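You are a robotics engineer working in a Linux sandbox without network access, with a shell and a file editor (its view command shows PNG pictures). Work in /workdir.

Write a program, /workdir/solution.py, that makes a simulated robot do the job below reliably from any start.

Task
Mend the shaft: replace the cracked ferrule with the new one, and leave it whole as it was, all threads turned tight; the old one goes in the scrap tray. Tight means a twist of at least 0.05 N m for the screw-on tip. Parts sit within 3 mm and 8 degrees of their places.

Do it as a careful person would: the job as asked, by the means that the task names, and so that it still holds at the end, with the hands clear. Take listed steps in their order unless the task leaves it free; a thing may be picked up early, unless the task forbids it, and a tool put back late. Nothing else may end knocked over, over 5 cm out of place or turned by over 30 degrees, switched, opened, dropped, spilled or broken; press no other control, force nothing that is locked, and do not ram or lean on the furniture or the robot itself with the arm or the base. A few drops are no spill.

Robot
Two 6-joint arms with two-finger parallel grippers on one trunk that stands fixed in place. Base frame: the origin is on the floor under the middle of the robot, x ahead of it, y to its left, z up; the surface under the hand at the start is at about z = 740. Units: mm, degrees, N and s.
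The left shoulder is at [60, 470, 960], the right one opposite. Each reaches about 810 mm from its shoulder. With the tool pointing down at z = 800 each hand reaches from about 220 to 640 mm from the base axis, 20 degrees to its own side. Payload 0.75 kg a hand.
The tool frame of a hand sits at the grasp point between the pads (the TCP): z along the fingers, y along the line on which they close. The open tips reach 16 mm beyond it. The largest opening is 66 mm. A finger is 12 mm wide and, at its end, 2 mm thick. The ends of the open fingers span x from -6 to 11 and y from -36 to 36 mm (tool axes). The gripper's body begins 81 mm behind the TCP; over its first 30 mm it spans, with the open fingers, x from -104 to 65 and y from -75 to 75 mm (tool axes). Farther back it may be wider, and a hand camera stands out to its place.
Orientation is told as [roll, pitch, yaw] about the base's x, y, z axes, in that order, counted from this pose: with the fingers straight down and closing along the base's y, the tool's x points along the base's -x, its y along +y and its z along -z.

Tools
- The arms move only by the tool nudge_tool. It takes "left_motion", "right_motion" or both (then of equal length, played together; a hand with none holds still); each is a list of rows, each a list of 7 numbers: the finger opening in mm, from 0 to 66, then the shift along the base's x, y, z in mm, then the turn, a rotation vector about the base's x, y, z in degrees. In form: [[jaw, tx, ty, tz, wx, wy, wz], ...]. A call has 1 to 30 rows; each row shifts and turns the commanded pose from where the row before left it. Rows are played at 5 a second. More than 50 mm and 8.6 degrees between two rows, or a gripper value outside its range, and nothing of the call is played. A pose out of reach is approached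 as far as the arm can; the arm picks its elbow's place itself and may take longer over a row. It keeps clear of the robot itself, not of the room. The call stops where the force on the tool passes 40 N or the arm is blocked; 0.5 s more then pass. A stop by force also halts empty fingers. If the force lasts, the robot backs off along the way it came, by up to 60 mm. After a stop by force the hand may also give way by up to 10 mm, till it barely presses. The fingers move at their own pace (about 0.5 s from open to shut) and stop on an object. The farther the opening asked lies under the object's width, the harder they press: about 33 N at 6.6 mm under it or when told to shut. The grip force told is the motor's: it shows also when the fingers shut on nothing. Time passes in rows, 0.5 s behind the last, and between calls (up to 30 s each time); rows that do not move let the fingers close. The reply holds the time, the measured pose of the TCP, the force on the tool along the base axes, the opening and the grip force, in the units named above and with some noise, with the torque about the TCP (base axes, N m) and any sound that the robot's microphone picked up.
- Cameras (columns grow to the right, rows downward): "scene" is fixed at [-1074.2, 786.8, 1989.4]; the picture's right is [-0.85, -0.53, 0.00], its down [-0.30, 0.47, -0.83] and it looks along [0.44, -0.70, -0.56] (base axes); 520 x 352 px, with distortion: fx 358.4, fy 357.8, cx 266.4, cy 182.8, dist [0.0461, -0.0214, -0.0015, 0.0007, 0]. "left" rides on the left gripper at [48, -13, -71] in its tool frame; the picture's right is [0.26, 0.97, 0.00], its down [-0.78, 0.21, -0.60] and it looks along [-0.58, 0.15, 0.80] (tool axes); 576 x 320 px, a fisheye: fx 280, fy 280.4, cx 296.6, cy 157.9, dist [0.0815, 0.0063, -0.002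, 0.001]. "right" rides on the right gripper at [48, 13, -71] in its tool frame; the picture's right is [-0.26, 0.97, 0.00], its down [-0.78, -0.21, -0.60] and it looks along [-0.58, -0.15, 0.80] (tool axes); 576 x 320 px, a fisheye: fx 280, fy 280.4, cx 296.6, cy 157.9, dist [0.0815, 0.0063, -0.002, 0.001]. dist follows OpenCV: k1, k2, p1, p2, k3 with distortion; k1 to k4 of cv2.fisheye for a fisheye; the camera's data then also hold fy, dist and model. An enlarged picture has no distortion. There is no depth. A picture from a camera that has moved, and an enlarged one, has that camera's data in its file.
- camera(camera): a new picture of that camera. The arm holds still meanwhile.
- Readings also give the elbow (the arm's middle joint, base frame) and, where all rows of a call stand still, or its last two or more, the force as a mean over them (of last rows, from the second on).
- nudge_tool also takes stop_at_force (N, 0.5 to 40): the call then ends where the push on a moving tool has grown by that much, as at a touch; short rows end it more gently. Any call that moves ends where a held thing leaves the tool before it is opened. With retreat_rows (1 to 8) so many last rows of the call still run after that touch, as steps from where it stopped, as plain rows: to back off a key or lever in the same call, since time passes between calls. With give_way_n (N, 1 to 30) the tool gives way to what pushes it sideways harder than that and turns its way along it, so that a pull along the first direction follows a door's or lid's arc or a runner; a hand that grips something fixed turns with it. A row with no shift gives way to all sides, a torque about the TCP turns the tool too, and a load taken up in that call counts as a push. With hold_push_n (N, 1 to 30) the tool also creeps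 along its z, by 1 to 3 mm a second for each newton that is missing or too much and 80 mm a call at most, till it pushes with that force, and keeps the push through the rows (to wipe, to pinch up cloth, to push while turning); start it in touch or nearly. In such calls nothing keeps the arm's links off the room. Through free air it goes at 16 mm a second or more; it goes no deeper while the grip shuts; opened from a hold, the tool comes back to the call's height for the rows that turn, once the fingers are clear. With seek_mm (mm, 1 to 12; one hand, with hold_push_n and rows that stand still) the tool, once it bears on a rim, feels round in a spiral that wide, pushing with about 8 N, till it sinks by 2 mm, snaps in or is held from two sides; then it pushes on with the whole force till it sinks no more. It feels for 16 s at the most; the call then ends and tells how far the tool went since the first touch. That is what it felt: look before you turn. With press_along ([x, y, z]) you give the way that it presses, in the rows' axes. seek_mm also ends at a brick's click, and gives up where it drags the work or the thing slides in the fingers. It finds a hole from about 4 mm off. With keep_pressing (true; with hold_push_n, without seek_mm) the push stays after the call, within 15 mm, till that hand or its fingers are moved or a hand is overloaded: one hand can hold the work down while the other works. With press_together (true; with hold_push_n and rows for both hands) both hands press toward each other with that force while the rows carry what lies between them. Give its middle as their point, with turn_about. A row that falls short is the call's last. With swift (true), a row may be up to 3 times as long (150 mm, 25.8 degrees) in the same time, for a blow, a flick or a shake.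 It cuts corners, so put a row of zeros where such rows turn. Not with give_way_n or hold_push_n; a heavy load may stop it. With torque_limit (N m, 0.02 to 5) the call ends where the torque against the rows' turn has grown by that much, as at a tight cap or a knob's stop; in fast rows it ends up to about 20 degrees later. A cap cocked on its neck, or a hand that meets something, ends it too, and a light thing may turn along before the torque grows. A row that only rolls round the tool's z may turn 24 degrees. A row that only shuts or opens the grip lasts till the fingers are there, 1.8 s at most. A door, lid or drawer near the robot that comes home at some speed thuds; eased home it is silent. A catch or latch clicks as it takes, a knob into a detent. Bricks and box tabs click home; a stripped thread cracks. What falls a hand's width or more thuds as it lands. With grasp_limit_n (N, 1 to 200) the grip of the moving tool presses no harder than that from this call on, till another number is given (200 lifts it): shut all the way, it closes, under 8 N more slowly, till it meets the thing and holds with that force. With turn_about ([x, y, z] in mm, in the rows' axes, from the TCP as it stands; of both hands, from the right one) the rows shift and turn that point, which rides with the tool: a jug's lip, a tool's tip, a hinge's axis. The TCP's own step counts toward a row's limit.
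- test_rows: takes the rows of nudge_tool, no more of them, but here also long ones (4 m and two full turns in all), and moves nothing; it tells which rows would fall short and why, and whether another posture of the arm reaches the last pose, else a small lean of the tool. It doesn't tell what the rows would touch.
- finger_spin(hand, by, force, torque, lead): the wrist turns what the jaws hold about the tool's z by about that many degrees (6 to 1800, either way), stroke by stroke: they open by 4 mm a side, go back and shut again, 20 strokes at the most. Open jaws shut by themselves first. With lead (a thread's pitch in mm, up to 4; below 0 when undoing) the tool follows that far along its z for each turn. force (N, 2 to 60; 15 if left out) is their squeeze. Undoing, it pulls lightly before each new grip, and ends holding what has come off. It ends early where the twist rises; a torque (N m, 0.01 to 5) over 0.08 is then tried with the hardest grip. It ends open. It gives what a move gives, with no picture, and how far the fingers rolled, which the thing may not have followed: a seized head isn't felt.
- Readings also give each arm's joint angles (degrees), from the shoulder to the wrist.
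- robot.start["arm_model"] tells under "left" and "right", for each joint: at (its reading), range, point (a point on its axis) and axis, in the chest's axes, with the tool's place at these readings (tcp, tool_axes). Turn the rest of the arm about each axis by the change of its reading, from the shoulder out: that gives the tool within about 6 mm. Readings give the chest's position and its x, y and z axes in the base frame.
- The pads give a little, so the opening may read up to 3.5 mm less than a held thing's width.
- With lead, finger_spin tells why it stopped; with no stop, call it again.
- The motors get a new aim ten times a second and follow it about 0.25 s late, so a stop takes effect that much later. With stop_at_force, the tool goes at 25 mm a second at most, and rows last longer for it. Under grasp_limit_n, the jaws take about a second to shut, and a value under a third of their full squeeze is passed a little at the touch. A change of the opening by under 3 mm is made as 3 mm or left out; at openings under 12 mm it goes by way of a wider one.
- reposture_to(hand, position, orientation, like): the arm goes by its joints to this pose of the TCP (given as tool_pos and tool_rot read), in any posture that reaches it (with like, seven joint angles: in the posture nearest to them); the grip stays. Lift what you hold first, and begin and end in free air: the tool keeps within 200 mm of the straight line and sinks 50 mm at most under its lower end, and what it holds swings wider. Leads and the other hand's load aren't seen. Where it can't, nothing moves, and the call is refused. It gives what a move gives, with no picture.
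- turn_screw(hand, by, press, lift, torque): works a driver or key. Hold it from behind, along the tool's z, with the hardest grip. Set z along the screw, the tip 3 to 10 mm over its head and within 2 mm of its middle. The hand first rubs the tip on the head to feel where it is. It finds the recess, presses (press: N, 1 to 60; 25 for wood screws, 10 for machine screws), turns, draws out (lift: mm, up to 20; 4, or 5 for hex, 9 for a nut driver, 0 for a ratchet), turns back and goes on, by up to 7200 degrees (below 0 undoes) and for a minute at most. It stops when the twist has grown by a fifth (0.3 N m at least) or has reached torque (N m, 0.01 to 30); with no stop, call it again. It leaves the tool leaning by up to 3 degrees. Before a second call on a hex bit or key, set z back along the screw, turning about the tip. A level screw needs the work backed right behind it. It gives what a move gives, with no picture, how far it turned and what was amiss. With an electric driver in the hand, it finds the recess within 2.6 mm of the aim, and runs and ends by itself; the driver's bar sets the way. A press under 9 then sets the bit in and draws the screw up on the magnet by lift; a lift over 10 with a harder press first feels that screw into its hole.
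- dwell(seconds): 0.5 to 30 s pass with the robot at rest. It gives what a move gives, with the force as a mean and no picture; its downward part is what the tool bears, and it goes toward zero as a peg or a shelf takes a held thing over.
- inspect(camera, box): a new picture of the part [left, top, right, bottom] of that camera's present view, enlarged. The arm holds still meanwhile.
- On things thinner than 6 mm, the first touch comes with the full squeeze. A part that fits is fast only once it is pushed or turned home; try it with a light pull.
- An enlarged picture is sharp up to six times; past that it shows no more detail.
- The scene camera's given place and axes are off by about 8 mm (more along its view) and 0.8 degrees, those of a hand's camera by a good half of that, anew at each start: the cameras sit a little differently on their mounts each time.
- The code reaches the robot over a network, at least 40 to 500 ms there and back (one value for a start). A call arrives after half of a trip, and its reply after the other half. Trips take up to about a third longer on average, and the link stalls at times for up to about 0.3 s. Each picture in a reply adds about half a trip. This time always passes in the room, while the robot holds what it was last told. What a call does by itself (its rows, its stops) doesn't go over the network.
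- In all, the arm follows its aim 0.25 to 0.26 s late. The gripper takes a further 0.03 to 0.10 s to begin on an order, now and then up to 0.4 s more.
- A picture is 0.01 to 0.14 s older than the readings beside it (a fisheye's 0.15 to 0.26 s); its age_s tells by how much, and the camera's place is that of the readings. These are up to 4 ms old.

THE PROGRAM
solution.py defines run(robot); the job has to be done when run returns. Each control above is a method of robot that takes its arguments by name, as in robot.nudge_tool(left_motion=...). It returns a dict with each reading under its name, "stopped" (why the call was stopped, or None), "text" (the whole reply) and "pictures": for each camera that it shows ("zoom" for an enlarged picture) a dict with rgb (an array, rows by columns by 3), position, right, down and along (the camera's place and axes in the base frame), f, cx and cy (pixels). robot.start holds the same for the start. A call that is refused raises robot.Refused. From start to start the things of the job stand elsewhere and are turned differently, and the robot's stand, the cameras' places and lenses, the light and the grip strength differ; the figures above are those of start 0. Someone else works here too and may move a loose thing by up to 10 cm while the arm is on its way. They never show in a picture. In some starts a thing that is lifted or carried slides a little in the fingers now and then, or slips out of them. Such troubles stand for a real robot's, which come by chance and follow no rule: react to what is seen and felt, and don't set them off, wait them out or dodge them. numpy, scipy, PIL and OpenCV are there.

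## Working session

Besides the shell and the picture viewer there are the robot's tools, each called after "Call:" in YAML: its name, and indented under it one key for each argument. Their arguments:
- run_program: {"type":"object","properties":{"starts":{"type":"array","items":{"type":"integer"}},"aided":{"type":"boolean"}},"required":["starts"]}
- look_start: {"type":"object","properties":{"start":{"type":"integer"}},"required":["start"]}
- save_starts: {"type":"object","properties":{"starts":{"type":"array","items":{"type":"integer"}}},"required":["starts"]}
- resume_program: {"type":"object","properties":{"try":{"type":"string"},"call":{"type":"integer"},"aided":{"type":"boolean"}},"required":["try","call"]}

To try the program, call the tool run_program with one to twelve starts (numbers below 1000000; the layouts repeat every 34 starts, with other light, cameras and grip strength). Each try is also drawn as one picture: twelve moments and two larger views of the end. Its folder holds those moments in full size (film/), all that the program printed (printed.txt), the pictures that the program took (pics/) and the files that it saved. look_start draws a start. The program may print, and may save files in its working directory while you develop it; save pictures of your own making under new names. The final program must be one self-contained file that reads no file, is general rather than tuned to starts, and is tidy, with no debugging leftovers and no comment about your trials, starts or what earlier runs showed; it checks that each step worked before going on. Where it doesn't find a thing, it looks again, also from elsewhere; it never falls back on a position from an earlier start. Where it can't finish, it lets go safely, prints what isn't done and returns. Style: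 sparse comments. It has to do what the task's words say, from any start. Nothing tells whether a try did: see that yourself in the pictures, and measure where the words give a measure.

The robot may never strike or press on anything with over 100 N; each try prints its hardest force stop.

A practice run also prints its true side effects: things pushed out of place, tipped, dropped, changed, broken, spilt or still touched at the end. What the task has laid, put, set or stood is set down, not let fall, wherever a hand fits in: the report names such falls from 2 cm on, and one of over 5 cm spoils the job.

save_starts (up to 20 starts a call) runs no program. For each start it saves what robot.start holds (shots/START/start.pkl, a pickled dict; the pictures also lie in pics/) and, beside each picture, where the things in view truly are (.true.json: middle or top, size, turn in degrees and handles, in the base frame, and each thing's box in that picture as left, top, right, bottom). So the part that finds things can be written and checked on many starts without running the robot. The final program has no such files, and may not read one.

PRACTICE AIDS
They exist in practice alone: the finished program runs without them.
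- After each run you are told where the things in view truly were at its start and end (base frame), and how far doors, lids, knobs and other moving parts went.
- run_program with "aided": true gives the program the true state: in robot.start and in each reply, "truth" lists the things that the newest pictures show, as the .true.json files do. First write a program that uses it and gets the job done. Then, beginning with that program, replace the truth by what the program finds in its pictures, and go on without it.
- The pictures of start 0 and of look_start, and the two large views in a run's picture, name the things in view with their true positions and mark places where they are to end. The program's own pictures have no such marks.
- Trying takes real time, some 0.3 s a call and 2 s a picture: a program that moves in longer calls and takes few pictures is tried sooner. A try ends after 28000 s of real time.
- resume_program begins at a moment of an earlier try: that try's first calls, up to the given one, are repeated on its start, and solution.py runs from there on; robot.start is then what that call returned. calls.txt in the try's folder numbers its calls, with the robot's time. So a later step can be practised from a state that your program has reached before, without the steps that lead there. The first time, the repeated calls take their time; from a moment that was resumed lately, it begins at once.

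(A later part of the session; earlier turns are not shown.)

```bash
cd /workdir && wc -l src/*.py dev/*.py && cat src/40_job.py
```

```text
   115 src/10_math.py
   212 src/20_vision.py
   124 src/25_bench.py
    89 src/27_parts.py
   247 src/30_arm.py
   138 src/35_plan.py
   609 src/40_job.py
    71 dev/base.py
    95 dev/dbg.py
     7 dev/ed.py
    14 dev/exp1.py
    25 dev/exp2.py
    43 dev/exp3.py
     7 dev/exp4.py
    34 dev/exp5.py
    11 dev/exp6.py
    21 dev/exp7.py
    39 dev/exp_common.py
    50 dev/ffit.py
    75 dev/geo.py
    90 dev/geo2.py
    25 dev/geo3.py
    20 dev/geo4.py
    10 dev/grid.py
    18 dev/kfit.py
    35 dev/kin.py
    13 dev/loops.py
     9 dev/mont.py
    23 dev/mos.py
     4 dev/off.py
    10 dev/plot.py
    22 dev/sagfit.py
    30 dev/simarm.py
    11 dev/t1.py
    10 dev/t2.py
    14 dev/tile.py
    10 dev/tools_list.py
  2380 total
# ---------------------------------------------------------------- the job

SQUEEZE, FIRM_SQUEEZE = 20, 28
TOUCH = 5.0
TIGHT = 0.085  # the twist asked for, plus the wrist's own friction and a margin


class Job:
    def __init__(self, robot):
        self.arms = [Arm(robot, side) for side in ("left", "right")]
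        self.old = Part("cracked ferrule", 80, 20, 4.35, WHITE)
        self.new = Part("new ferrule", 80, 20, 4.35, WHITE)
        self.collar = Part("collar", 100, 8, 2.75, BRASS)
        self.tip = Part("tip", 108, 12, 2.75, BLUE)
        self.parts = [self.old, self.new, self.collar, self.tip]
        self.bench = Bench(self.parts)
        self.arm = self.worker = self.stance = None

    # ---- moving about

    def rise(self):
        if self.arm.height < CRUISE - 10:
            self.arm.glide(aloft(self.arm.pose), 20)

    def go(self, goal, jaw=None):
        """Up, across and down."""
        arm = self.arm
        if norm(arm.miss(goal)[:2]) > 12 or norm(untwist(inverse(arm.pose) @ goal)[3:]) > 20:
            self.rise()
            arm.jaw = arm.jaw if jaw is None else jaw
            arm.travel(aloft(goal))
        arm.jaw = arm.jaw if jaw is None else jaw
        if norm(arm.miss(goal)) > 4 and min(arm.height, height_of(goal)) < CRUISE - 1 or norm(arm.miss(goal)) > 15:
            arm.glide(goal, 15)

    def use(self, arm):
        """Hand the bench over to this arm."""
        if arm is self.arm:
            return
        if self.arm:
            self.rise()
        for other in self.arms:
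            if other is not arm:
                other.travel(frame(other.shoulder + (220, -50 * other.sign, 100), DOWNWARD))
        self.arm = arm
        if not arm.sightings:
            self.learn()

    # ---- looking

    def level(self):
        return max([80] + [part.seat + 2 * part.half for part in self.parts if part.mounted])

    def fit_block(self, block, wide=False):
        """A close picture of the block, the block's pose in the camera and the support for it."""
        arm, level = self.arm, self.level()
        shot = arm.zoom(carry(block, np.r_[rim((40, 66, 25)), rim((15, 15, 126))]), 25 if wide else 4)
        if arm.load:
            shot.cover(arm.load.outline(arm.pose @ arm.held, 0.7), 2)

        def model(eye):
            return block_edges(eye, level)

        guess = inverse(arm.eye) @ block
        if wide:
            guesses = [frame(unit(guess[:3, 3]) * depth) @ guess @ twist([0, 0, 25, x, y, z]) @ frame(-25 * UP)
                       for depth in (-8, 8) for x in (-3, 0, 3) for y in (-3, 0, 3) for z in (-4, 0, 4)]
            fits = [fit_edges(shot, model, pose, [15, 15, 15, 5, 5, 5], (16, 12, 8, 5, 3, 2))
                    for pose in search_edges(shot, model, guesses, 130, keep=4, shrink=4)]
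        else:
            fits = [fit_edges(shot, model, pose, [4, 4, 4, 1, 1, 1], anchor=guess)
                    for pose in [guess] + search_edges(shot, model, [guess], 40)]
        return (shot, *max(fits, key=lambda fit: fit[1]))

    def see_block(self):
        """Look at the block and true the arm on it."""
        for wide in (False, True):
            shot, seen, support = self.fit_block(self.bench.block, wide)
            if support > 0.6:
                self.arm.calibrate(seen, self.bench.block)
                shot.eye = self.bench.block @ inverse(seen)
                return shot
        raise Trouble("the clamp block is not in sight")

    def learn(self):
        """Calibrate the arm in use on its fingertips and on the block, seen from three sides."""
        arm, bench = self.arm, self.bench
        middle = carry(bench.block, 70 * UP)
        for swing in (0, 35, -35, 70, -70):
            self.go(arm.viewpoint(middle, 175, swing, 6), 40)
            if not arm.find_mount():
                continue
            guess = sight_shaft(arm.look())[1]
            _, seen, support = self.fit_block(frame(guess[:3, 3], bench.block[:3, :3]), wide=True)
            if support > 0.65:
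                break
        else:
            raise Trouble("the shaft was not found")
        if arm is self.worker:
            found = arm.eye @ seen
            bench.block = frame((*found[:2, 3], TABLE), turn(UP * bearing(found[:, 0])))
        arm.calibrate(seen, bench.block)
        for swing in (50, -50):
            self.go(arm.viewpoint(carry(bench.block, 70 * UP), CRUISE, swing, 20))
            self.see_block()

    def survey(self, centre, span, count):
        """Pictures that together cover the bench round a centre."""
        arm, bench = self.arm, self.bench
        cells = np.array([(x, y, TABLE) for x, y in GRID[::14, ::14].reshape(-1, 2)])
        cells = cells[(abs(cells - centre)[:, :2].max(1) < span) & (abs(cells[:, 0] - 400) < 190)
                      & (bench.before_leaflet(cells) > -10)]
        poses = [frame((x, y, TABLE + 260), attitude(arm.outward((x, y)) + arm.sign * swing, lean))
                 for x in (290, 360, 430) for y in centre[1] + np.arange(-240, 241, 60)
                 for swing in (-30, 0, 30, 60) for lean in (-22, -6)]
        poses = [pose for pose in poses if arm.joints_for(pose, 4) is not None and arm.sign * pose[1, 3] > -150]
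        if not arm.load:
            self.rise()
            arm.set_jaw(66)
        lens, gains = arm.look(), []
        for pose in poses:
            local = carry(inverse(pose @ arm.mount), cells)
            gains.append(lens.shows(lens.project(local)) * (310 / np.linalg.norm(local, axis=1)) ** 3)
        have, shots = np.zeros(len(cells)), []
        for _ in range(min(count, len(poses))):
            best = int(np.sqrt(have + np.array(gains)).sum(1).argmax())
            have += gains.pop(best)
            self.go(poses.pop(best))
            shots.append(arm.look())
            shots[-1].cover(carry(bench.block, np.r_[rim((18, 18, 30)), rim((18, 18, 124))]), 2)
            if arm.load:
                shots[-1].cover(arm.load.outline(arm.pose @ arm.held, 1), 2)
        return shots

    def map_bench(self, count=6):
        """Find the tray, the leaflet and the bare mat."""
        bench = self.bench
        shots = self.survey(bench.block[:3, 3], 300, count)
        mats = [mat for mat in map(Shot.mat_colour, shots) if mat is not None]
        if not mats:
            raise Trouble("the bench mat was not found")
        bench.mat = np.median(mats, 0)
        ground = TopView(shots, 3)
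        bench.leaflet, bench.room = ground.leaflet() or bench.leaflet, ground.room()
        score, tray = TopView(shots, 15).tray()
        bench.tray = tray if score > 0.5 else None
        return shots

    def view_of(self, point):
        """A pose from which the shaft does not hide the point."""
        arm, options = self.arm, []
        for swing in (0, 45, -45):
            pose = arm.viewpoint(point, CRUISE, swing, 4)
            sight = np.linspace(point, carry(pose, arm.mount[:3, 3]), 40)
            sight = sight[sight[:, 2] < TABLE + 125] - self.bench.block[:3, 3]
            options.append((-min(np.linalg.norm(sight[:, :2], axis=1).min(), 35), pose))
        return cheapest(options)[1]

    def examine(self, part, point):
        """Look closely for the part round a point on the bench."""
        self.go(self.view_of(point), 50)
        shot = self.arm.zoom(point + rim((56, 56, 0)))
        for support, pose in part.find(shot, [frame(point, axes) for axes in part.rests()], 22):
            if support > 0.6 and part.is_like(shot, pose, self.bench.mat):
                part.pose = pose
                return True
        return False

    def search(self, part, shots):
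        """Examine the specks of the part's colour that these pictures show."""
        bench, view, cells = self.bench, TopView(shots, 4 + part.half), plane(4 + part.half)
        score = view.specks(part.hue) * view.bounds() * (bench.before_leaflet(plane(0)) > 3)
        score[beyond(bench.block, BLOCK, cells) < 9] *= 0.3
        if bench.tray is not None:
            score[abs(beyond(bench.tray, TRAY, cells)) < 12] *= 0.4
        return any(self.examine(part, cells[cell]) for value, cell in peaks(score, 8, 20) if value > 0)

    def locate(self, part):
        """Find a loose part: where it was last, else anywhere on the bench."""
        self.use(self.worker)
        if part.pose is not None and self.examine(part, part.pose[:3, 3]):
            return
        part.pose = None
        for arm, count in ((self.worker, 7), (self.worker, 14), *((arm, 10) for arm in self.arms if arm is not self.worker)):
            self.use(arm)
            if self.search(part, self.map_bench(count)):
                return
        raise Trouble("the %s was not found" % part.name)

    def unmask(self, shot):
        """Mask no more of a picture than the fingers' ends, to see what is between them."""
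        shot.clear[:] = 1
        for hull in finger_hulls(self.arm.gap + 2.5)[:2]:
            shot.cover(carry(self.arm.pose, hull), 0)
        return shot

    def see_on_shaft(self, part, low=0.0, high=None):
        """Look for the part on the shaft; gives its lift over its seat, or None."""
        shot, seat = self.unmask(self.see_block()), self.bench.seat(part)
        high = STUD_TOP - part.seat if high is None else high
        fits = [fit_edges(shot, part.edges_on_stud, inverse(shot.eye) @ raised(seat, lift),
                          (0.15, 0.15, 2, 0.3, 0.3, 0.01), (8, 5, 3, 2)) for lift in np.arange(low, high + 0.1)]
        for seen, support in sorted(fits, key=lambda fit: -fit[1]):
            *aside, lift = (inverse(seat) @ shot.eye @ seen)[:3, 3]
            if support > 0.4 and norm(aside) < 2.5 and lift > -2 and part.has_colour(shot, shot.eye @ seen, self.bench.mat):
                part.pose = raised(seat, max(lift, 0.0))
                return float(lift)
        return None

    def check_shaft(self, part):
        """The part's lift as seen from the side, or None where it is not on the shaft."""
        self.use(self.worker)
        for swing in (0, 40):
            self.go(self.arm.viewpoint(carry(self.bench.block, 95 * UP), 145, swing, 30), 50)
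            lift = self.see_on_shaft(part)
            if lift is not None:
                break
        if lift is None and part.mounted:
            part.pose = None
        part.mounted = lift is not None
        return lift

    def see_held(self):
        """Refit the pose of the part in the fingers."""
        arm, part = self.arm, self.arm.load
        shot = self.unmask(arm.zoom(part.outline(arm.pose @ arm.held, 6)))
        back, lean = inverse(arm.mount), lean_of(arm.held)
        guesses = [back @ frame(arm.held[:3, 3] * (1, 0, 1) + slide * UP, attitude(0, lean + change).T)
                   for slide in (0, -4, 4) for change in (0, -6, 6, -12, 12, -20, 20)]
        fits = []
        for slid in guesses[:1] + search_edges(shot, part.edges, guesses, 90, keep=5):
            held = arm.mount @ slid
            guess = back @ frame(held[:3, 3], attitude(0, lean_of(held)).T)
            fits.append(fit_edges(shot, part.edges, guess, (3, 0.5, 3, 0.05, 0.7, 0.01)))
        seen, support = max(fits, key=lambda fit: fit[1] + 0.05 * (fit is fits[0]))
        if support > 0.4:
            arm.held = arm.mount @ seen
        return support > 0.4

    def is_bare(self, point, hue, radius):
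        """Whether nothing but this colour shows round a point."""
        shot = self.arm.look()
        pixels = shot.pixels(np.stack([arc(point, ring, 0, 180, 24)[:, :3] for ring in np.linspace(3, radius, 6)]))
        tones = tones_of(shot.colours(pixels), self.bench.mat)[shot.shows(pixels)]
        return len(tones) > 40 and (likeness(tones, hue, 0.14) > 0.37).mean() > 0.96

    # ---- handling

    def close_in(self, part, tool):
        """Bring the open fingers to their place round a part."""
        leeway = 1.0 if part.pose[2, 2] < 0.5 else 0.3 + 0.2 * part.half
        if not self.arm.settle(tool, 1.0, leeway):
            raise Trouble("the hand does not come to rest at the %s" % part.name)

    def shut(self, part, squeeze=SQUEEZE):
        self.arm.set_jaw(0, grasp_limit_n=squeeze)
        if self.arm.gap > 13.5:
            self.arm.set_jaw(0)
        if not 9 < self.arm.gap < 14.5:
            raise Trouble("the fingers missed the %s" % part.name)

    def hold(self, part):
        held = inverse(self.arm.pose) @ part.pose
        self.arm.load, self.arm.held = part, frame(held[:3, 3] * (1, 0, 1), attitude(0, lean_of(held)).T)
        part.mounted, part.pose = False, None

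    def let_go(self):
        arm = self.arm
        if arm.load:
            arm.load.pose, arm.load = arm.pose @ arm.held, None
        arm.set_jaw(GRIP_OPENING - 3)

    def lower(self, goal, step, further):
        """Step straight down to the goal and this much further; gives the height left at a touch, or None."""
        arm = self.arm
        for height in np.arange(-arm.miss(goal)[2] - step, -further - step, -step):
            arm.glide(raised(goal, height), 2, free=False)
            if arm.force[2] > TOUCH:
                return -arm.miss(goal)[2]
        return None

    def pick(self, part, tool):
        """Take a part from the bench, steering by the camera on the way down."""
        arm = self.arm
        grip = inverse(part.pose) @ tool
        for height in (55, 2 * part.depth(part.pose) + 7):
            self.go(raised(part.pose @ grip, height), 40)
            shot = arm.zoom(part.outline(part.pose, 8))
            support, pose = part.find(shot, [part.pose], 8)[0]
            if support < 0.42:
                raise Trouble("the %s is no longer where it was" % part.name)
            part.pose = pose
        arm.jaw = GRIP_OPENING
        arm.glide(raised(part.pose @ grip, height - 3), 3, rest=2)
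        arm.glide(raised(part.pose @ grip, 2.5), 5)
        self.close_in(part, part.pose @ grip)
        self.shut(part)
        self.hold(part)
        self.rise()
        self.see_held()

    def set_down(self, tool, point):
        arm, part = self.arm, self.arm.load
        self.go(raised(tool, 20))
        self.see_held()
        tool = raised(tool, point[2] + part.depth(tool @ arm.held) - (tool @ arm.held)[2, 3])
        arm.glide(raised(tool, 5), 3)
        self.lower(tool, 1.5, 6)
        self.let_go()
        arm.glide(raised(arm.pose, 22), 6)

    def put_away(self, into_tray=False):
        """Set the held part down in the tray or on bare mat, with a last look at the place."""
        arm, bench = self.arm, self.bench
        for last_try in (False, False, True):
            if into_tray:
                points = [] if bench.tray is None else [carry(bench.tray, TRAY_FLOOR * UP)]
            else:
                points = bench.spots({arm, self.worker})
            options = []
            for rank, point in enumerate(points):
                cost, tool = bench.placing(arm, arm.load, arm.held, point)
                options.append((cost + rank, tool, point))
            if cheapest(options)[0] < np.inf:
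                _, tool, point = cheapest(options)
                self.go(aloft(tool))
                if self.is_bare(point, *((STEEL, 28) if into_tray else (MAT, 18))) or last_try:
                    return self.set_down(tool, point)
            self.map_bench()
        if not into_tray:
            raise Trouble("there is no place for the %s" % arm.load.name)
        self.put_away()

    def park(self, part):
        """Stand a loose part on the mat where the working arm can take it well."""
        options = []
        for arm in self.arms:
            for spot in self.bench.spots({arm, self.worker})[:3]:
                cost, tool = self.bench.grip(arm, part, spot)
                options.append((cost + 15 * (arm is not self.worker), tool, arm))
        if cheapest(options)[0] == np.inf:
            raise Trouble("no hand can get at the %s" % part.name)
        _, tool, arm = cheapest(options)
        self.use(arm)
        self.pick(part, tool)
        self.put_away()

    def fetch(self, part, point, arms):
        """Get a loose part into one of these hands so that it can be set upright at the point."""
        for _ in range(5):
            self.locate(part)
            for arm in arms:
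                cost, tool = self.bench.grip(arm, part, point, self.stance[0] if part.domed else 12)
                if cost < 90:
                    self.use(arm)
                    return self.pick(part, tool)
            self.park(part)
        raise Trouble("the %s could not be taken up" % part.name)

    def reach_on_shaft(self, part, yaw, lean):
        """Bring the open fingers round a part on the shaft."""
        arm = self.arm
        self.go(raised(grip_pose(part, yaw, lean), max(2 * part.half + 8, 124 - part.foot())), GRIP_OPENING)
        lift = part.foot() - part.seat
        if self.see_on_shaft(part, max(lift - 2, 0), lift + 1) is None:
            raise Trouble("the %s is not where it was on the shaft" % part.name)
        arm.glide(raised(grip_pose(part, yaw, lean), 2), 5)
        self.see_block()
        self.close_in(part, grip_pose(part, yaw, lean))

    def draw_off(self, part):
        """Lift the gripped part straight off the stud."""
        arm = self.arm
        start, clear = arm.pose, STUD_TOP + 8 - part.foot()
        self.hold(part)
        for height in np.linspace(0, clear, int(clear / 12) + 2)[1:]:
            arm.glide(raised(start, height), 2.5, free=False)
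        self.rise()
        self.see_held()

    def put_on(self, part):
        """Lower the held part over the stud till it bears."""
        arm, bench = self.arm, self.bench
        seat, over = carry(bench.block, UP * part.seat), STUD_TOP - part.seat
        goal = None
        for _ in range(8):
            cost, tool = bench.placing(arm, part, arm.held, seat)
            lean = wrap(2 * lean_of(arm.held)) / 2
            if cost == np.inf or part.domed and abs(lean - self.stance[0]) > 40:
                break
            yaw = self.stance[2] if part.domed and abs(lean - self.stance[0]) < 2.5 else yaw_of(tool)
            last, goal = goal, frame(seat + UP * part.half, attitude(yaw, lean)) @ frame(-arm.held[:3, 3])
            self.go(raised(goal, over + 14))
            if last is None:
                self.see_held()
                continue
            self.see_block()
            arm.settle(raised(goal, over + 5), 1.0, 1.5, 4)
            self.see_block()
            arm.settle(raised(goal, over + 3), 0.5, 1.5, 12)
            lift = self.lower(raised(goal, over), 1.5, 5.5)
            if part.domed and (lift is None or lift < -0.3):
                return
            if lift is None:
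                arm.glide(raised(goal, 1), 1.5, free=False)
                self.lower(goal, 1.5, 2)
                return
            goal = None
        self.put_away()
        raise Trouble("the %s does not go onto the shaft" % part.name)

    # ---- the thread

    def stroke(self, angle):
        """Swing the hand round the shaft, following the thread if the fingers are shut."""
        arm, block = self.arm, self.bench.block
        rise = PITCH * angle / 360 * (arm.jaw == 0)
        shares = np.linspace(0, 1, int(abs(angle) / (6 if self.stance[0] else 20)) + 2)
        if self.stance[0]:
            path = [arm.joints_for(block @ twist(share * np.r_[rise * UP, angle * UP]) @ inverse(block) @ arm.pose)
                    for share in shares[1:]]
            arm.follow([joints for joints in path if joints is not None], free=arm.jaw > 0)
        else:
            aim = arm.aim(arm.joints_for(raised(arm.pose, rise)))
            arm.play([aim + np.eye(6)[5] * arm.sign * angle * share for share in shares])

    def swing_back(self, yaw):
        """Open and return to this yaw for a new grip on the tip; gives the tip's lift."""
        arm, tip = self.arm, self.tip
        lean, first, last = self.stance
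        self.let_go()
        middle = (first + last) / 2
        self.stroke(yaw - middle - wrap(yaw_of(arm.pose) - middle))
        before = tip.foot() - tip.seat
        lift = self.see_on_shaft(tip, before - 3, before + 2)
        if lift is None:
            raise Trouble("the tip is not where it was on the shaft")
        self.close_in(tip, grip_pose(tip, yaw, lean))
        return lift

    def comes_free(self):
        """Try the gripped tip with a light pull."""
        arm, tip = self.arm, self.tip
        start, before = arm.pose, tip.pose
        for height in np.arange(2, 8, 1.2):
            arm.glide(raised(start, height), 2, free=False)
            if arm.force[2] < -TOUCH - 1:
                return False
            if -arm.miss(start)[2] > 3:
                break
        low = tip.foot() - tip.seat
        lift = self.see_on_shaft(tip, low, low + 6)
        if lift is not None and lift < low + 2:
            return False
        tip.pose = raised(before, 0.4 - arm.miss(start)[2])
        return True

    def unscrew(self):
        lean, first, last = self.stance
        self.reach_on_shaft(self.tip, first, lean)
        for _ in range(int(3600 / (last - first))):
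            self.shut(self.tip, FIRM_SQUEEZE if self.tip.foot() < self.tip.seat + 0.3 else SQUEEZE)
            self.stroke(last - first)
            if self.tip.foot() > self.tip.seat + 3.9 and self.comes_free():
                return self.draw_off(self.tip)
            self.swing_back(first)
        raise Trouble("the tip does not come off")

    def screw_on(self):
        """Turn the tip, which is between the fingers, down till it is tight."""
        arm, tip = self.arm, self.tip
        _, first, last = self.stance
        lifts, per_turn = [tip.foot() - tip.seat], int(np.ceil(360 / (last - first)))
        for _ in range(int(4000 / (last - first))):
            near_home = lifts[-1] < 1.6
            stalled = len(lifts) > per_turn and lifts[-1] > lifts[-1 - per_turn] - 0.3
            self.shut(tip, FIRM_SQUEEZE if near_home else SQUEEZE)
            if stalled and not near_home:
                self.lower(arm.pose, 1.0, 3)
            pieces = round((last - first) / 40) if near_home or stalled else 1
            for _ in range(pieces):
                self.stroke((first - last) / pieces)
                if pieces > 1 and arm.resistance(2) > 0.7 * TIGHT and arm.resistance(6) > TIGHT:
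                    self.let_go()
                    return near_home
            lifts.append(self.swing_back(last))
        return False

    # ---- the steps

    def find_shaft(self):
        sightings = []
        for arm in self.arms:
            arm.sync()
            arm.travel(frame(arm.shoulder + (260, -300 * arm.sign, 60), attitude(-55 * arm.sign, -10)))
            sightings.append(sight_shaft(arm.look()))
        self.bench.block = max(sightings, key=lambda sighting: sighting[0])[1]
        self.worker = min(self.arms, key=lambda arm: norm(arm.shoulder - self.bench.block[:3, 3]) - 15 * arm.sign)
        for part in (self.old, self.collar, self.tip):
            part.mounted = True
        self.use(self.worker)
        for part in (self.old, self.collar, self.tip):
            part.pose = self.bench.seat(part)
        self.stance = self.bench.stance(self.worker, self.tip)

    def take_off(self, part):
        self.use(self.worker)
        arm, bench = self.arm, self.bench
        if part.mounted and part.domed:
            self.unscrew()
        elif part.mounted:
            points = bench.spots([arm])
            if part.cracked and bench.tray is not None:
                points.insert(0, carry(bench.tray, TRAY_FLOOR * UP))
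            tools = (bench.grip(arm, part, point) for point in points)
            tool = next((tool for cost, tool in tools if cost < np.inf), None)
            if tool is None:
                raise Trouble("there is no place for the %s" % part.name)
            self.reach_on_shaft(part, yaw_of(tool), lean_of(inverse(tool)))
            self.shut(part)
            self.draw_off(part)
        if arm.load:
            self.put_away(into_tray=part.cracked)
        else:
            self.locate(part)

    def scrap(self, part):
        """See that the part is in the tray, and put it there if it is not."""
        for _ in range(4):
            if self.arm.load:
                self.put_away(into_tray=True)
            self.use(self.worker)
            for count in (6, 14):
                self.map_bench(count)
                if self.bench.tray is not None:
                    break
            else:
                raise Trouble("the scrap tray was not found")
            self.locate(part)
            if self.bench.in_tray(part):
                return
            self.fetch(part, carry(self.bench.tray, TRAY_FLOOR * UP), sorted(self.arms, key=lambda arm: arm is not self.worker))
        raise Trouble("the %s does not stay in the tray" % part.name)

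    def fit(self, part):
        arm, bench = self.worker, self.bench
        if self.arm.load and self.arm is not arm:
            self.put_away()
        if not part.mounted:
            if not arm.load:
                self.fetch(part, carry(bench.block, UP * part.seat), [arm])
            self.put_on(part)
            part.mounted, part.pose, arm.load = True, arm.pose @ arm.held, None
        elif not part.domed and part.foot() > part.seat + 1.2:
            self.reach_on_shaft(part, arm.outward(part.pose[:3, 3]) + 40, 20)
            self.shut(part)
            arm.glide(raised(arm.pose, part.seat - part.foot() - 1), 1.5, free=False)
        if part.domed:
            self.tighten()
        else:
            self.let_go()
        arm.glide(raised(arm.pose, max(130 - arm.height, 5)), 6)
        lift = self.check_shaft(part)
        if lift is None or lift > 1.2:
            raise Trouble("the %s is not in its place" % part.name)

    def tighten(self):
        arm, (lean, _, last) = self.arm, self.stance
        if arm.jaw or norm(turn_vector(arm.pose[:3, :3] @ attitude(last, lean).T)) > 4:
            self.let_go()
            arm.glide(raised(arm.pose, 15), 4)
            self.reach_on_shaft(self.tip, last, lean)
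        if not self.screw_on():
            self.rise()
            self.unscrew()
            raise Trouble("the tip does not screw home")

    def recover(self, part):
        """Get into free air and see whether the part is on the shaft."""
        arm = self.arm
        if not arm.load:
            self.let_go()
        self.rise()
        arm.sync()
        if part and not arm.load and not (part.cracked and self.new.mounted or part is self.new and self.old.mounted):
            self.check_shaft(part)

    def attempt(self, step, part):
        for tries_left in range(5, -1, -1):
            try:
                if tries_left < 5:
                    self.recover(part)
                return step(part)
            except Trouble:
                if not tries_left:
                    raise

    def work(self):
        self.find_shaft()
        steps = [(self.locate, self.new), (self.take_off, self.tip), (self.take_off, self.collar),
                 (self.take_off, self.old), (self.scrap, self.old), (self.fit, self.new), (self.fit, self.collar),
                 (self.fit, self.tip), (self.scrap, self.old)]
        for step, part in steps:
            self.attempt(step, part)
        self.rise()


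def run(robot):
    Job(robot).work()
```

```bash
cd /workdir && cat src/30_arm.py src/35_plan.py
```

```text
# ---------------------------------------------------------------- arms

LINKS = np.array([[0, 0, 0], [59.55, 0, 300], [0, 0, 200], [0, 0, 100], [0, 0, 104.7], [0, 0, 95.0]])
JOINT_LOW = np.array([-60, -60, 27, -120, 14, -170.0])
JOINT_HIGH = np.array([120, 67, 150, 120, 122, 170.0])
SAG = np.array([0.0, 1.1, 0.45, 0.0, 0.1, 0.0])
FRICTION = np.array([0.12, 0.72, 0.3, 0.08, 0.1, 0.15])


class Arm:
    """One arm: its calibration, its camera, and moves that allow for the joints' friction."""

    def __init__(self, robot, side):
        self.robot, self.side = robot, side
        self.sign = 1 if side == "left" else -1
        self.shoulder = np.array(robot.start["arm_model"][side]["point"][1]) + robot.start["chest position"]
        self.errors, self.sightings = np.zeros(9), []
        self.trim = np.zeros(6)
        self.jaw, self.load, self.held = 66.0, None, None
        self.note(robot.start)
        self.command = self.chain(self.joints)[0]
        picture = robot.start["pictures"][side]
        self.lens = Shot(picture, None)
        axes = turn(turn_vector(self.command[:3, :3].T @ np.c_[picture["right"], picture["down"], picture["along"]]))
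        self.mount = frame(carry(inverse(self.command), picture["position"]), axes)

    def chain(self, joints):
        """The tool's pose and Jacobian by the drawing."""
        axes, place, pivots, hinges = np.eye(3), self.shoulder, [], []
        for index, (angle, link) in enumerate(zip(joints, LINKS)):
            hinge = np.array([0.0, 1.0, 0.0]) if index in (1, 2, 4) else -self.sign * UP
            pivots.append(place)
            hinges.append(axes @ hinge)
            axes = axes @ turn(hinge * angle)
            place = place + axes @ link
        hinges = np.array(hinges)
        return frame(place, axes), np.vstack([np.radians(np.cross(hinges, place - pivots)).T, hinges.T])

    def pose_at(self, joints, errors=None):
        errors = self.errors if errors is None else errors
        return frame(errors[6:]) @ self.chain(joints + errors[:6])[0]

    def joints_for(self, pose, spare=0.0):
        """The readings at which the tool truly has this pose, or None where it is out of reach."""
        wrist = pose[:3, 3] - pose[:3, 2] * LINKS[4:, 2].sum() - self.shoulder - self.errors[6:]
        upper, fore, span = norm(LINKS[1]), LINKS[2:4, 2].sum(), norm(wrist)
        if not 150 < span < upper + fore:
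            return None
        kink = np.degrees(np.arctan2(LINKS[1, 0], LINKS[1, 2]))
        lift = np.degrees(np.arccos((upper ** 2 + span ** 2 - fore ** 2) / (2 * upper * span)))
        shoulder = np.degrees(np.arctan2(norm(wrist[:2]), wrist[2])) - lift - kink
        elbow = np.degrees(np.arccos((span ** 2 - upper ** 2 - fore ** 2) / (2 * upper * fore))) + kink
        rest = (turn(UP * bearing(wrist)) @ turn((0, shoulder + elbow, 0))).T @ pose[:3, :3]
        joints = np.array([-self.sign * bearing(wrist), shoulder, elbow, -self.sign * bearing(rest[:, 2]),
                           tilt_of(rest), -self.sign * bearing(rest[2] * (-1, 1, 0))]) - self.errors[:6]
        return joints if ((joints > JOINT_LOW + spare) & (joints < JOINT_HIGH - spare)).all() else None

    @property
    def pose(self):
        return self.pose_at(self.joints)

    @property
    def eye(self):
        return self.pose @ self.mount

    @property
    def height(self):
        return height_of(self.pose)

    def note(self, reply):
        """Take in a reply; the tool's position sharpens the coarser joint readings."""
        joints = np.delete(np.array(reply[self.side + "_joint angles"], float), 2)
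        pose, jacobian = self.chain(joints)
        slopes = jacobian[:3]
        miss = np.array(reply[self.side + "_tool_pos"]) - pose[:3, 3]
        self.joints = joints + slopes.T @ np.linalg.solve(slopes @ slopes.T + 2 * np.eye(3), miss)
        self.gap = float(reply[self.side + "_finger_gap"])
        self.force = np.array(reply.get(self.side + "_mean force", reply[self.side + "_ft_force"]), float)
        self.reply = reply

    def burden(self, joints):
        """The shoulder's sag and friction grow with the hand's reach."""
        reach = norm((carry(self.chain(joints)[0], -100 * UP) - self.shoulder)[:2])
        return np.array([1, reach / 500, 1, 1, 1, 1])

    def aim(self, joints, way=0.0):
        """The motor aims that bring the joints here, each coming the given way (-1 to 1)."""
        return joints - self.trim + (way * FRICTION - SAG) * self.burden(joints)

    def sync(self):
        """Give the arm an outright command, so that the rows count from a known pose."""
        pose = self.chain(self.aim(self.joints))[0]
        position = np.round(pose[:3, 3], 1)
        angles = np.round(Rotation.from_matrix(pose[:3, :3] @ DOWNWARD).as_euler("xyz", degrees=True), 1)
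        self.note(self.robot.reposture_to(hand=self.side, position=position.tolist(), orientation=angles.tolist(),
                                          like=self.reply[self.side + "_joint angles"]))
        self.command = frame(position, Rotation.from_euler("xyz", angles, degrees=True).as_matrix() @ DOWNWARD)

    def play(self, aims, **options):
        """Send motor aims (joint angles), one to a row; None keeps the last aim."""
        rows, poses, last = [], [], self.command
        for aim in aims:
            goal = last if aim is None else self.chain(aim)[0]
            count = 2
            while count > 1:
                shift, swing = goal[:3, 3] - last[:3, 3], turn_vector(goal[:3, :3] @ last[:3, :3].T)
                rolls = norm(shift) < 0.1 and norm(np.cross(swing, last[:3, 2])) < 0.05
                count = int(max(norm(shift) / 49, norm(swing) / (23 if rolls else 8.5))) + 1
                shift, swing = np.round(shift / count, 1), np.round(swing / count, 2)
                last = frame(last[:3, 3] + shift, turn(swing) @ last[:3, :3])
                rows.append([float(v) for v in (self.jaw, *shift, *swing)])
                poses.append(last)
        for first in range(0, len(rows), 30):
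            batch = rows[first:first + 30]
            self.note(self.robot.nudge_tool(**{self.side + "_motion": batch}, **options))
            self.command = poses[first + len(batch) - 1]
            if self.reply["stopped"]:
                self.command = self.chain(self.joints)[0]
            if self.load and self.gap < 6:
                lost, self.load = self.load, None
                raise Trouble("the %s slipped out of the fingers" % lost.name)
            if self.reply["stopped"]:
                raise Trouble("the %s arm stopped: %s" % (self.side, self.reply["stopped"]))
        self.aim = aims[-1]

    def follow(self, path, rest=1, free=True, **options):
        """Bring the joints along a path, each aim led by the joint's sag and friction."""
        start = self.joints
        ways = np.tanh(np.diff([start] + path, axis=0) * len(path) / 0.04)
        self.play([self.aim(start, ways[0]), *map(self.aim, path, ways)] + [None] * rest, **options)
        if free:
            self.trim += 0.35 * np.clip(self.joints - path[-1], -1, 1)

    def glide(self, goal, pace=25.0, **options):
        """Move the tool in a straight line, by pace mm a row at most."""
        start = self.pose
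        swing = norm(turn_vector(goal[:3, :3] @ start[:3, :3].T))
        count = int(max(norm(goal[:3, 3] - start[:3, 3]) / pace, swing / 7.0)) + 1
        path = [self.joints_for(blend(start, goal, (k + 1) / count)) for k in range(count)]
        if path[-1] is None:
            raise Trouble("a place is out of the %s arm's reach" % self.side)
        self.follow([joints for joints in path if joints is not None], **options)

    def travel(self, goal):
        """Go a long way: the tool in a straight line, turning as the joints would have it."""
        start, end = self.joints, self.joints_for(goal)
        if end is None:
            raise Trouble("a place is out of the %s arm's reach" % self.side)
        origin = self.pose[:3, 3]
        count = int(max(norm(goal[:3, 3] - origin) / 25, abs(end - start).max() / 7)) + 2
        path = []
        for share in np.arange(1, count + 1) / count:
            joints = start + share * (end - start)
            straight = self.joints_for(frame(origin + share * (goal[:3, 3] - origin), self.pose_at(joints)[:3, :3]))
            path.append(joints if straight is None or abs(straight - joints).max() > 25 else straight)
        self.follow(path, rest=2)

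    def outward(self, point):
        return bearing(np.asarray(point)[:2] - self.shoulder[:2])

    def viewpoint(self, point, height, swing=0.0, least=-14):
        """A pose with the fingertips at this height whose camera looks steeply down at the point."""
        for lean in range(least, 50, 4):
            axes = attitude(self.outward(point) + swing, lean)
            sight = axes @ (-0.25, 0.0, 1.0)
            place = UP * (TABLE + height) - axes[:, 2] * FINGERTIP
            eye = place + axes @ self.mount[:3, 3]
            pose = frame(place + point - eye - sight * (point[2] - eye[2]) / sight[2], axes)
            if self.joints_for(pose, 4) is not None:
                return pose
        if swing:
            return self.viewpoint(point, height, int(swing / 2), least)
        raise Trouble("a place is out of the %s arm's sight" % self.side)

    def miss(self, goal):
        tip = (0, 0, FINGERTIP)
        return carry(goal, tip) - carry(self.pose, tip)

    def settle(self, goal, across, upright, tries=20):
        for _ in range(tries):
            miss = self.miss(goal)
            swing = norm(turn_vector(goal[:3, :3] @ self.pose[:3, :3].T))
            if norm(miss[:2]) < across and abs(miss[2]) < upright and swing < 1.3:
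                return True
            self.glide(goal, 8)
        return False

    def set_jaw(self, opening, **options):
        self.jaw = float(opening)
        self.play([None], **options)

    def resistance(self, readings):
        """The mean torque against a clockwise turn of the hand."""
        moments = []
        for _ in range(readings):
            self.note(self.robot.dwell(seconds=0.5))
            moments.append(self.reply[self.side + "_moment"])
        return -float(np.mean(moments, 0) @ self.chain(self.joints)[0][:3, 2])

    def _shot(self, picture):
        shot = Shot(picture, self.eye)
        for hull in finger_hulls(self.gap):
            shot.cover(carry(self.pose, hull), 4)
        return shot

    def look(self):
        return self._shot(self.robot.camera(camera=self.side)["pictures"][self.side])

    def zoom(self, points, margin=8):
        """An enlarged picture that holds these points (base frame)."""
        pixels = np.clip(self.lens.project(carry(inverse(self.eye), points)), 0, self.lens.size)
        low, high = pixels.min(0), pixels.max(0)
        half = float(np.clip((high - low).max() / 2 + margin, 46, self.lens.size[1] / 2))
        middle = np.clip((low + high) / 2, half, self.lens.size - half)
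        box = [int(v) for v in (*(middle - half), *(middle + half))]
        return self._shot(self.robot.inspect(camera=self.side, box=box)["pictures"]["zoom"])

    def find_mount(self):
        """Place the camera on the hand by the outline of the fingers."""
        edges = finger_edges(self.gap)
        shot = self.zoom(carry(self.pose, edges[:, :3]), 16)
        shot.clear[:] = 1
        given = inverse(self.mount)
        guesses = [frame(unit(given[:3, 3]) * depth) @ given for depth in range(-18, 19, 3)]
        fits = [fit_edges(shot, lambda eye: edges, frame(guess[:3, 3], given[:3, :3]), [9, 9, 9, 0.2, 0.2, 0.3],
                          (24, 14, 8, 4, 2), given)
                for guess in search_edges(shot, lambda eye: edges, guesses, 150, keep=3)]
        pose, support = max(fits, key=lambda fit: fit[1])
        if support > 0.7:
            self.mount = inverse(pose)
        return support > 0.7

    def calibrate(self, seen, block):
        """Refit the joints' offsets and the shoulder's place to the views of the block."""
        self.sightings = self.sightings[:4] + self.sightings[4:][-4:] + [(self.joints, seen)]
        top = frame((0, 0, 110))
        back = inverse(block @ top)

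        def misses(errors):
            rows = [untwist(back @ self.pose_at(joints, errors) @ self.mount @ pose @ top) * (3, 3, 2, 5, 5, 5)
                    for joints, pose in self.sightings]
            rows[-1] *= (4, 4, 3, 1, 1, 1)
            return np.r_[np.ravel(rows), errors / (20, 1.2, 1.2, 2, 2, 2, 200, 200, 4)]

        self.errors = least_squares(misses, self.errors, x_scale="jac", method="lm", max_nfev=80).x


# ---------------------------------------------------------------- planning

CRUISE = 155.0
GRIP_OPENING = 26.0
LEANS = (-35, 45)
YAWS = range(-180, 180, 15)
FINGER_BOXES = [(-1.2 - 0.36 * d, 8.7 + 0.23 * d, 14.8 + 0.42 * d, 16 - d, 22 - d) for d in range(6, 50, 6)]
BODY_BOXES = [(-25, 30, 39, -81, -32), (-22, 22, 76, -110, -81), (-112, -20, 24, -140, -94),
              (20, 70, 28, -95, -62), (-35, 35, 35, -230, -105)]
HAND_LOW, HAND_HIGH = np.array([((x0, -y, z0), (x1, y, z1)) for x0, x1, y, z0, z1 in FINGER_BOXES + BODY_BOXES]).swapaxes(0, 1)


def aloft(tool):
    return raised(tool, max(0.0, CRUISE - height_of(tool)))


def rim(size):
    corners = np.array([(1, 1, 2), (1, -1, 2), (-1, -1, 2), (-1, 1, 2)]) * size / 2
    return np.vstack([np.linspace(a, b, 14, endpoint=False) for a, b in zip(corners, np.roll(corners, 1, 0))])


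def beyond(pose, size, points):
    """How far points lie outside a rectangle, seen from above."""
    return (abs(carry(inverse(pose), points)[..., :2]) - np.divide(size[:2], 2)).max(-1)


def cheapest(options):
    return min(options, key=lambda option: option[0], default=(np.inf, None))


def grip_pose(part, yaw, lean):
    """The tool's pose with the part between the ends of the pads."""
    standing = part.pose[2, 2] > 0.5
    across = np.interp(abs(lean), (0, 20), (0.8, 3.7)) if part.domed and standing else 3.7
    pose = frame(part.pose[:3, 3], attitude(yaw, lean)) @ frame((-across, 0, 2 - FINGERTIP))
    lowest = carry(pose, [(-1.2, 0, FINGERTIP), (8.6, 0, FINGERTIP)])[:, 2].min()
    return raised(pose, TABLE + part.foot() + (max(2.6, part.half - 3) if standing else 2.3) - lowest)


class Bench:
    """What stands on the bench, and the grips and placings that keep clear of it."""

    def __init__(self, parts):
        self.parts = parts
        self.block = self.tray = self.leaflet = self.room = self.mat = None

    def seat(self, part):
        return frame(carry(self.block, UP * (part.seat + part.half)))

    def in_tray(self, part):
        return self.tray is not None and beyond(self.tray, TRAY, part.pose[:3, 3]) < -3 and part.foot() < 10

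    def is_shaft(self, point):
        return norm(point[:2] - self.block[:2, 3]) < 4

    def obstacles(self, part, point):
        points = [carry(self.block, rim(BLOCK))]
        if not self.is_shaft(point):
            points += [carry(self.block, arc(UP * z, RADIUS + 1, 0, 180, 5)[:, :3]) for z in range(30, 127, 8)]
        if self.tray is not None:
            points.append(carry(self.tray, rim(TRAY)))
        points += [other.outline(other.pose) for other in self.parts
                   if other is not part and other.pose is not None and not other.mounted]
        return np.vstack(points)

    def before_leaflet(self, points):
        """How far each point is from the leaflet, which leans back from its foot."""
        if self.leaflet is None:
            return np.full(np.shape(points)[:-1], np.inf)
        x, y, z = np.moveaxis(carry(inverse(self.leaflet[0]), points), -1, 0)
        return np.maximum(0.59 * z - 0.81 * x - 6, abs(y) - self.leaflet[1])

    def strain(self, arm, tool, obstacles):
        """The cost of a tool pose: high near obstacles and joint limits, infinite where it cannot be."""
        joints = arm.joints_for(tool, 3)
        if joints is None or arm.joints_for(aloft(tool), 2) is None:
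            return np.inf
        local = carry(inverse(tool), obstacles)[:, None]
        gap = np.linalg.norm(local - np.clip(local, HAND_LOW, HAND_HIGH), axis=2).min()
        corners = carry(tool, [np.where(pick, HAND_LOW, HAND_HIGH) for pick in np.ndindex(2, 2, 2)])
        gap = min(gap, self.before_leaflet(corners).min(), 2 * (corners[:, -len(BODY_BOXES):, 2].min() - TABLE))
        spare = np.minimum(joints - JOINT_LOW, JOINT_HIGH - joints)
        return 100 / gap + ((10, 10, 90, 10, 10, 10) / spare).sum() + abs(joints[5]) / 100 if gap > 1 else np.inf

    def placing(self, arm, part, held, point):
        """The best way, as (cost, tool pose), to set a held part down at a point, upright if it can be."""
        obstacles, options = self.obstacles(part, point), []
        for quarter in (0, 1, -1, 2):
            wanted = wrap(lean_of(held) + 90 * quarter)
            wrong = abs(quarter) if part.domed else quarter % 2
            lean = wanted if self.is_shaft(point) else np.clip(wanted, *LEANS)
            if abs(wanted - lean) > 16 or self.is_shaft(point) and (wrong or not -8 < lean < 36):
                continue
            for yaw in YAWS:
                axes = attitude(yaw, lean)
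                tool = frame(point + UP * part.depth(axes @ held[:3, :3]) - axes @ held[:3, 3], axes)
                options.append((self.strain(arm, tool, obstacles) + 100 * wrong + abs(wanted - lean), tool))
        return cheapest(options)

    def grip(self, arm, part, point, liked=10):
        """The best grip, as (cost, tool pose), that lets the part be set down at the point."""
        obstacles, options = self.obstacles(part, part.pose[:3, 3]), []
        along = bearing(part.pose[:, 2])
        groups = [YAWS] if abs(part.pose[2, 2]) > 0.5 else [[along], [along + 180]]
        for lean in {liked, *range(0 if part.pose[2, 2] > 0.5 else LEANS[0], LEANS[1] + 1, 5)}:
            for yaws in groups:
                tools = [grip_pose(part, yaw, lean) for yaw in yaws]
                cost, tool = cheapest([(self.strain(arm, tool, obstacles), tool) for tool in tools])
                if cost < np.inf:
                    cost += self.placing(arm, part, inverse(tool) @ part.pose, point)[0]
                    options.append((cost + abs(lean - liked) * (0.3 if part.domed else 0.1), tool))
        return cheapest(options)

    def spots(self, arms):
        """Bare places on the mat within these arms' reach, the best first."""
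        score = np.minimum(self.room, 40) - 0.1 * abs(np.linalg.norm(GRID - self.block[:2, 3], axis=2) - 110)
        score[self.room < 20] = -np.inf
        score += 0.3 * np.minimum(self.before_leaflet(plane(0)), 70)
        for arm in arms:
            score -= 0.2 * np.maximum(abs(np.linalg.norm(GRID - arm.shoulder[:2], axis=2) - 440) - 80, 0)
        for part in self.parts:
            if part.pose is not None:
                score[np.linalg.norm(GRID - part.pose[:2, 3], axis=2) < 55] = -np.inf
        return [np.r_[GRID[cell], TABLE] for value, cell in peaks(score, 6, 30) if value > -np.inf]

    def stance(self, arm, tip):
        """The least lean at which the hand swings round the tip with a bent elbow; the swing's first and last yaw."""
        for elbow in (47, 37, 30):
            for lean in (0, 18, 24, 30):
                half = 60 if lean else 120
                yaws = arm.outward(tip.pose[:3, 3]) + np.linspace(-half, half, 5)
                tools = [grip_pose(tip, yaw, lean) for yaw in yaws]
                postures = [arm.joints_for(tool, 2) for tool in tools + [aloft(tool) for tool in tools]]
                if all(joints is not None for joints in postures) and np.min(postures[:5], 0)[2] > elbow:
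                    return lean, yaws[0], yaws[-1]
        raise Trouble("the shaft is out of reach")
```

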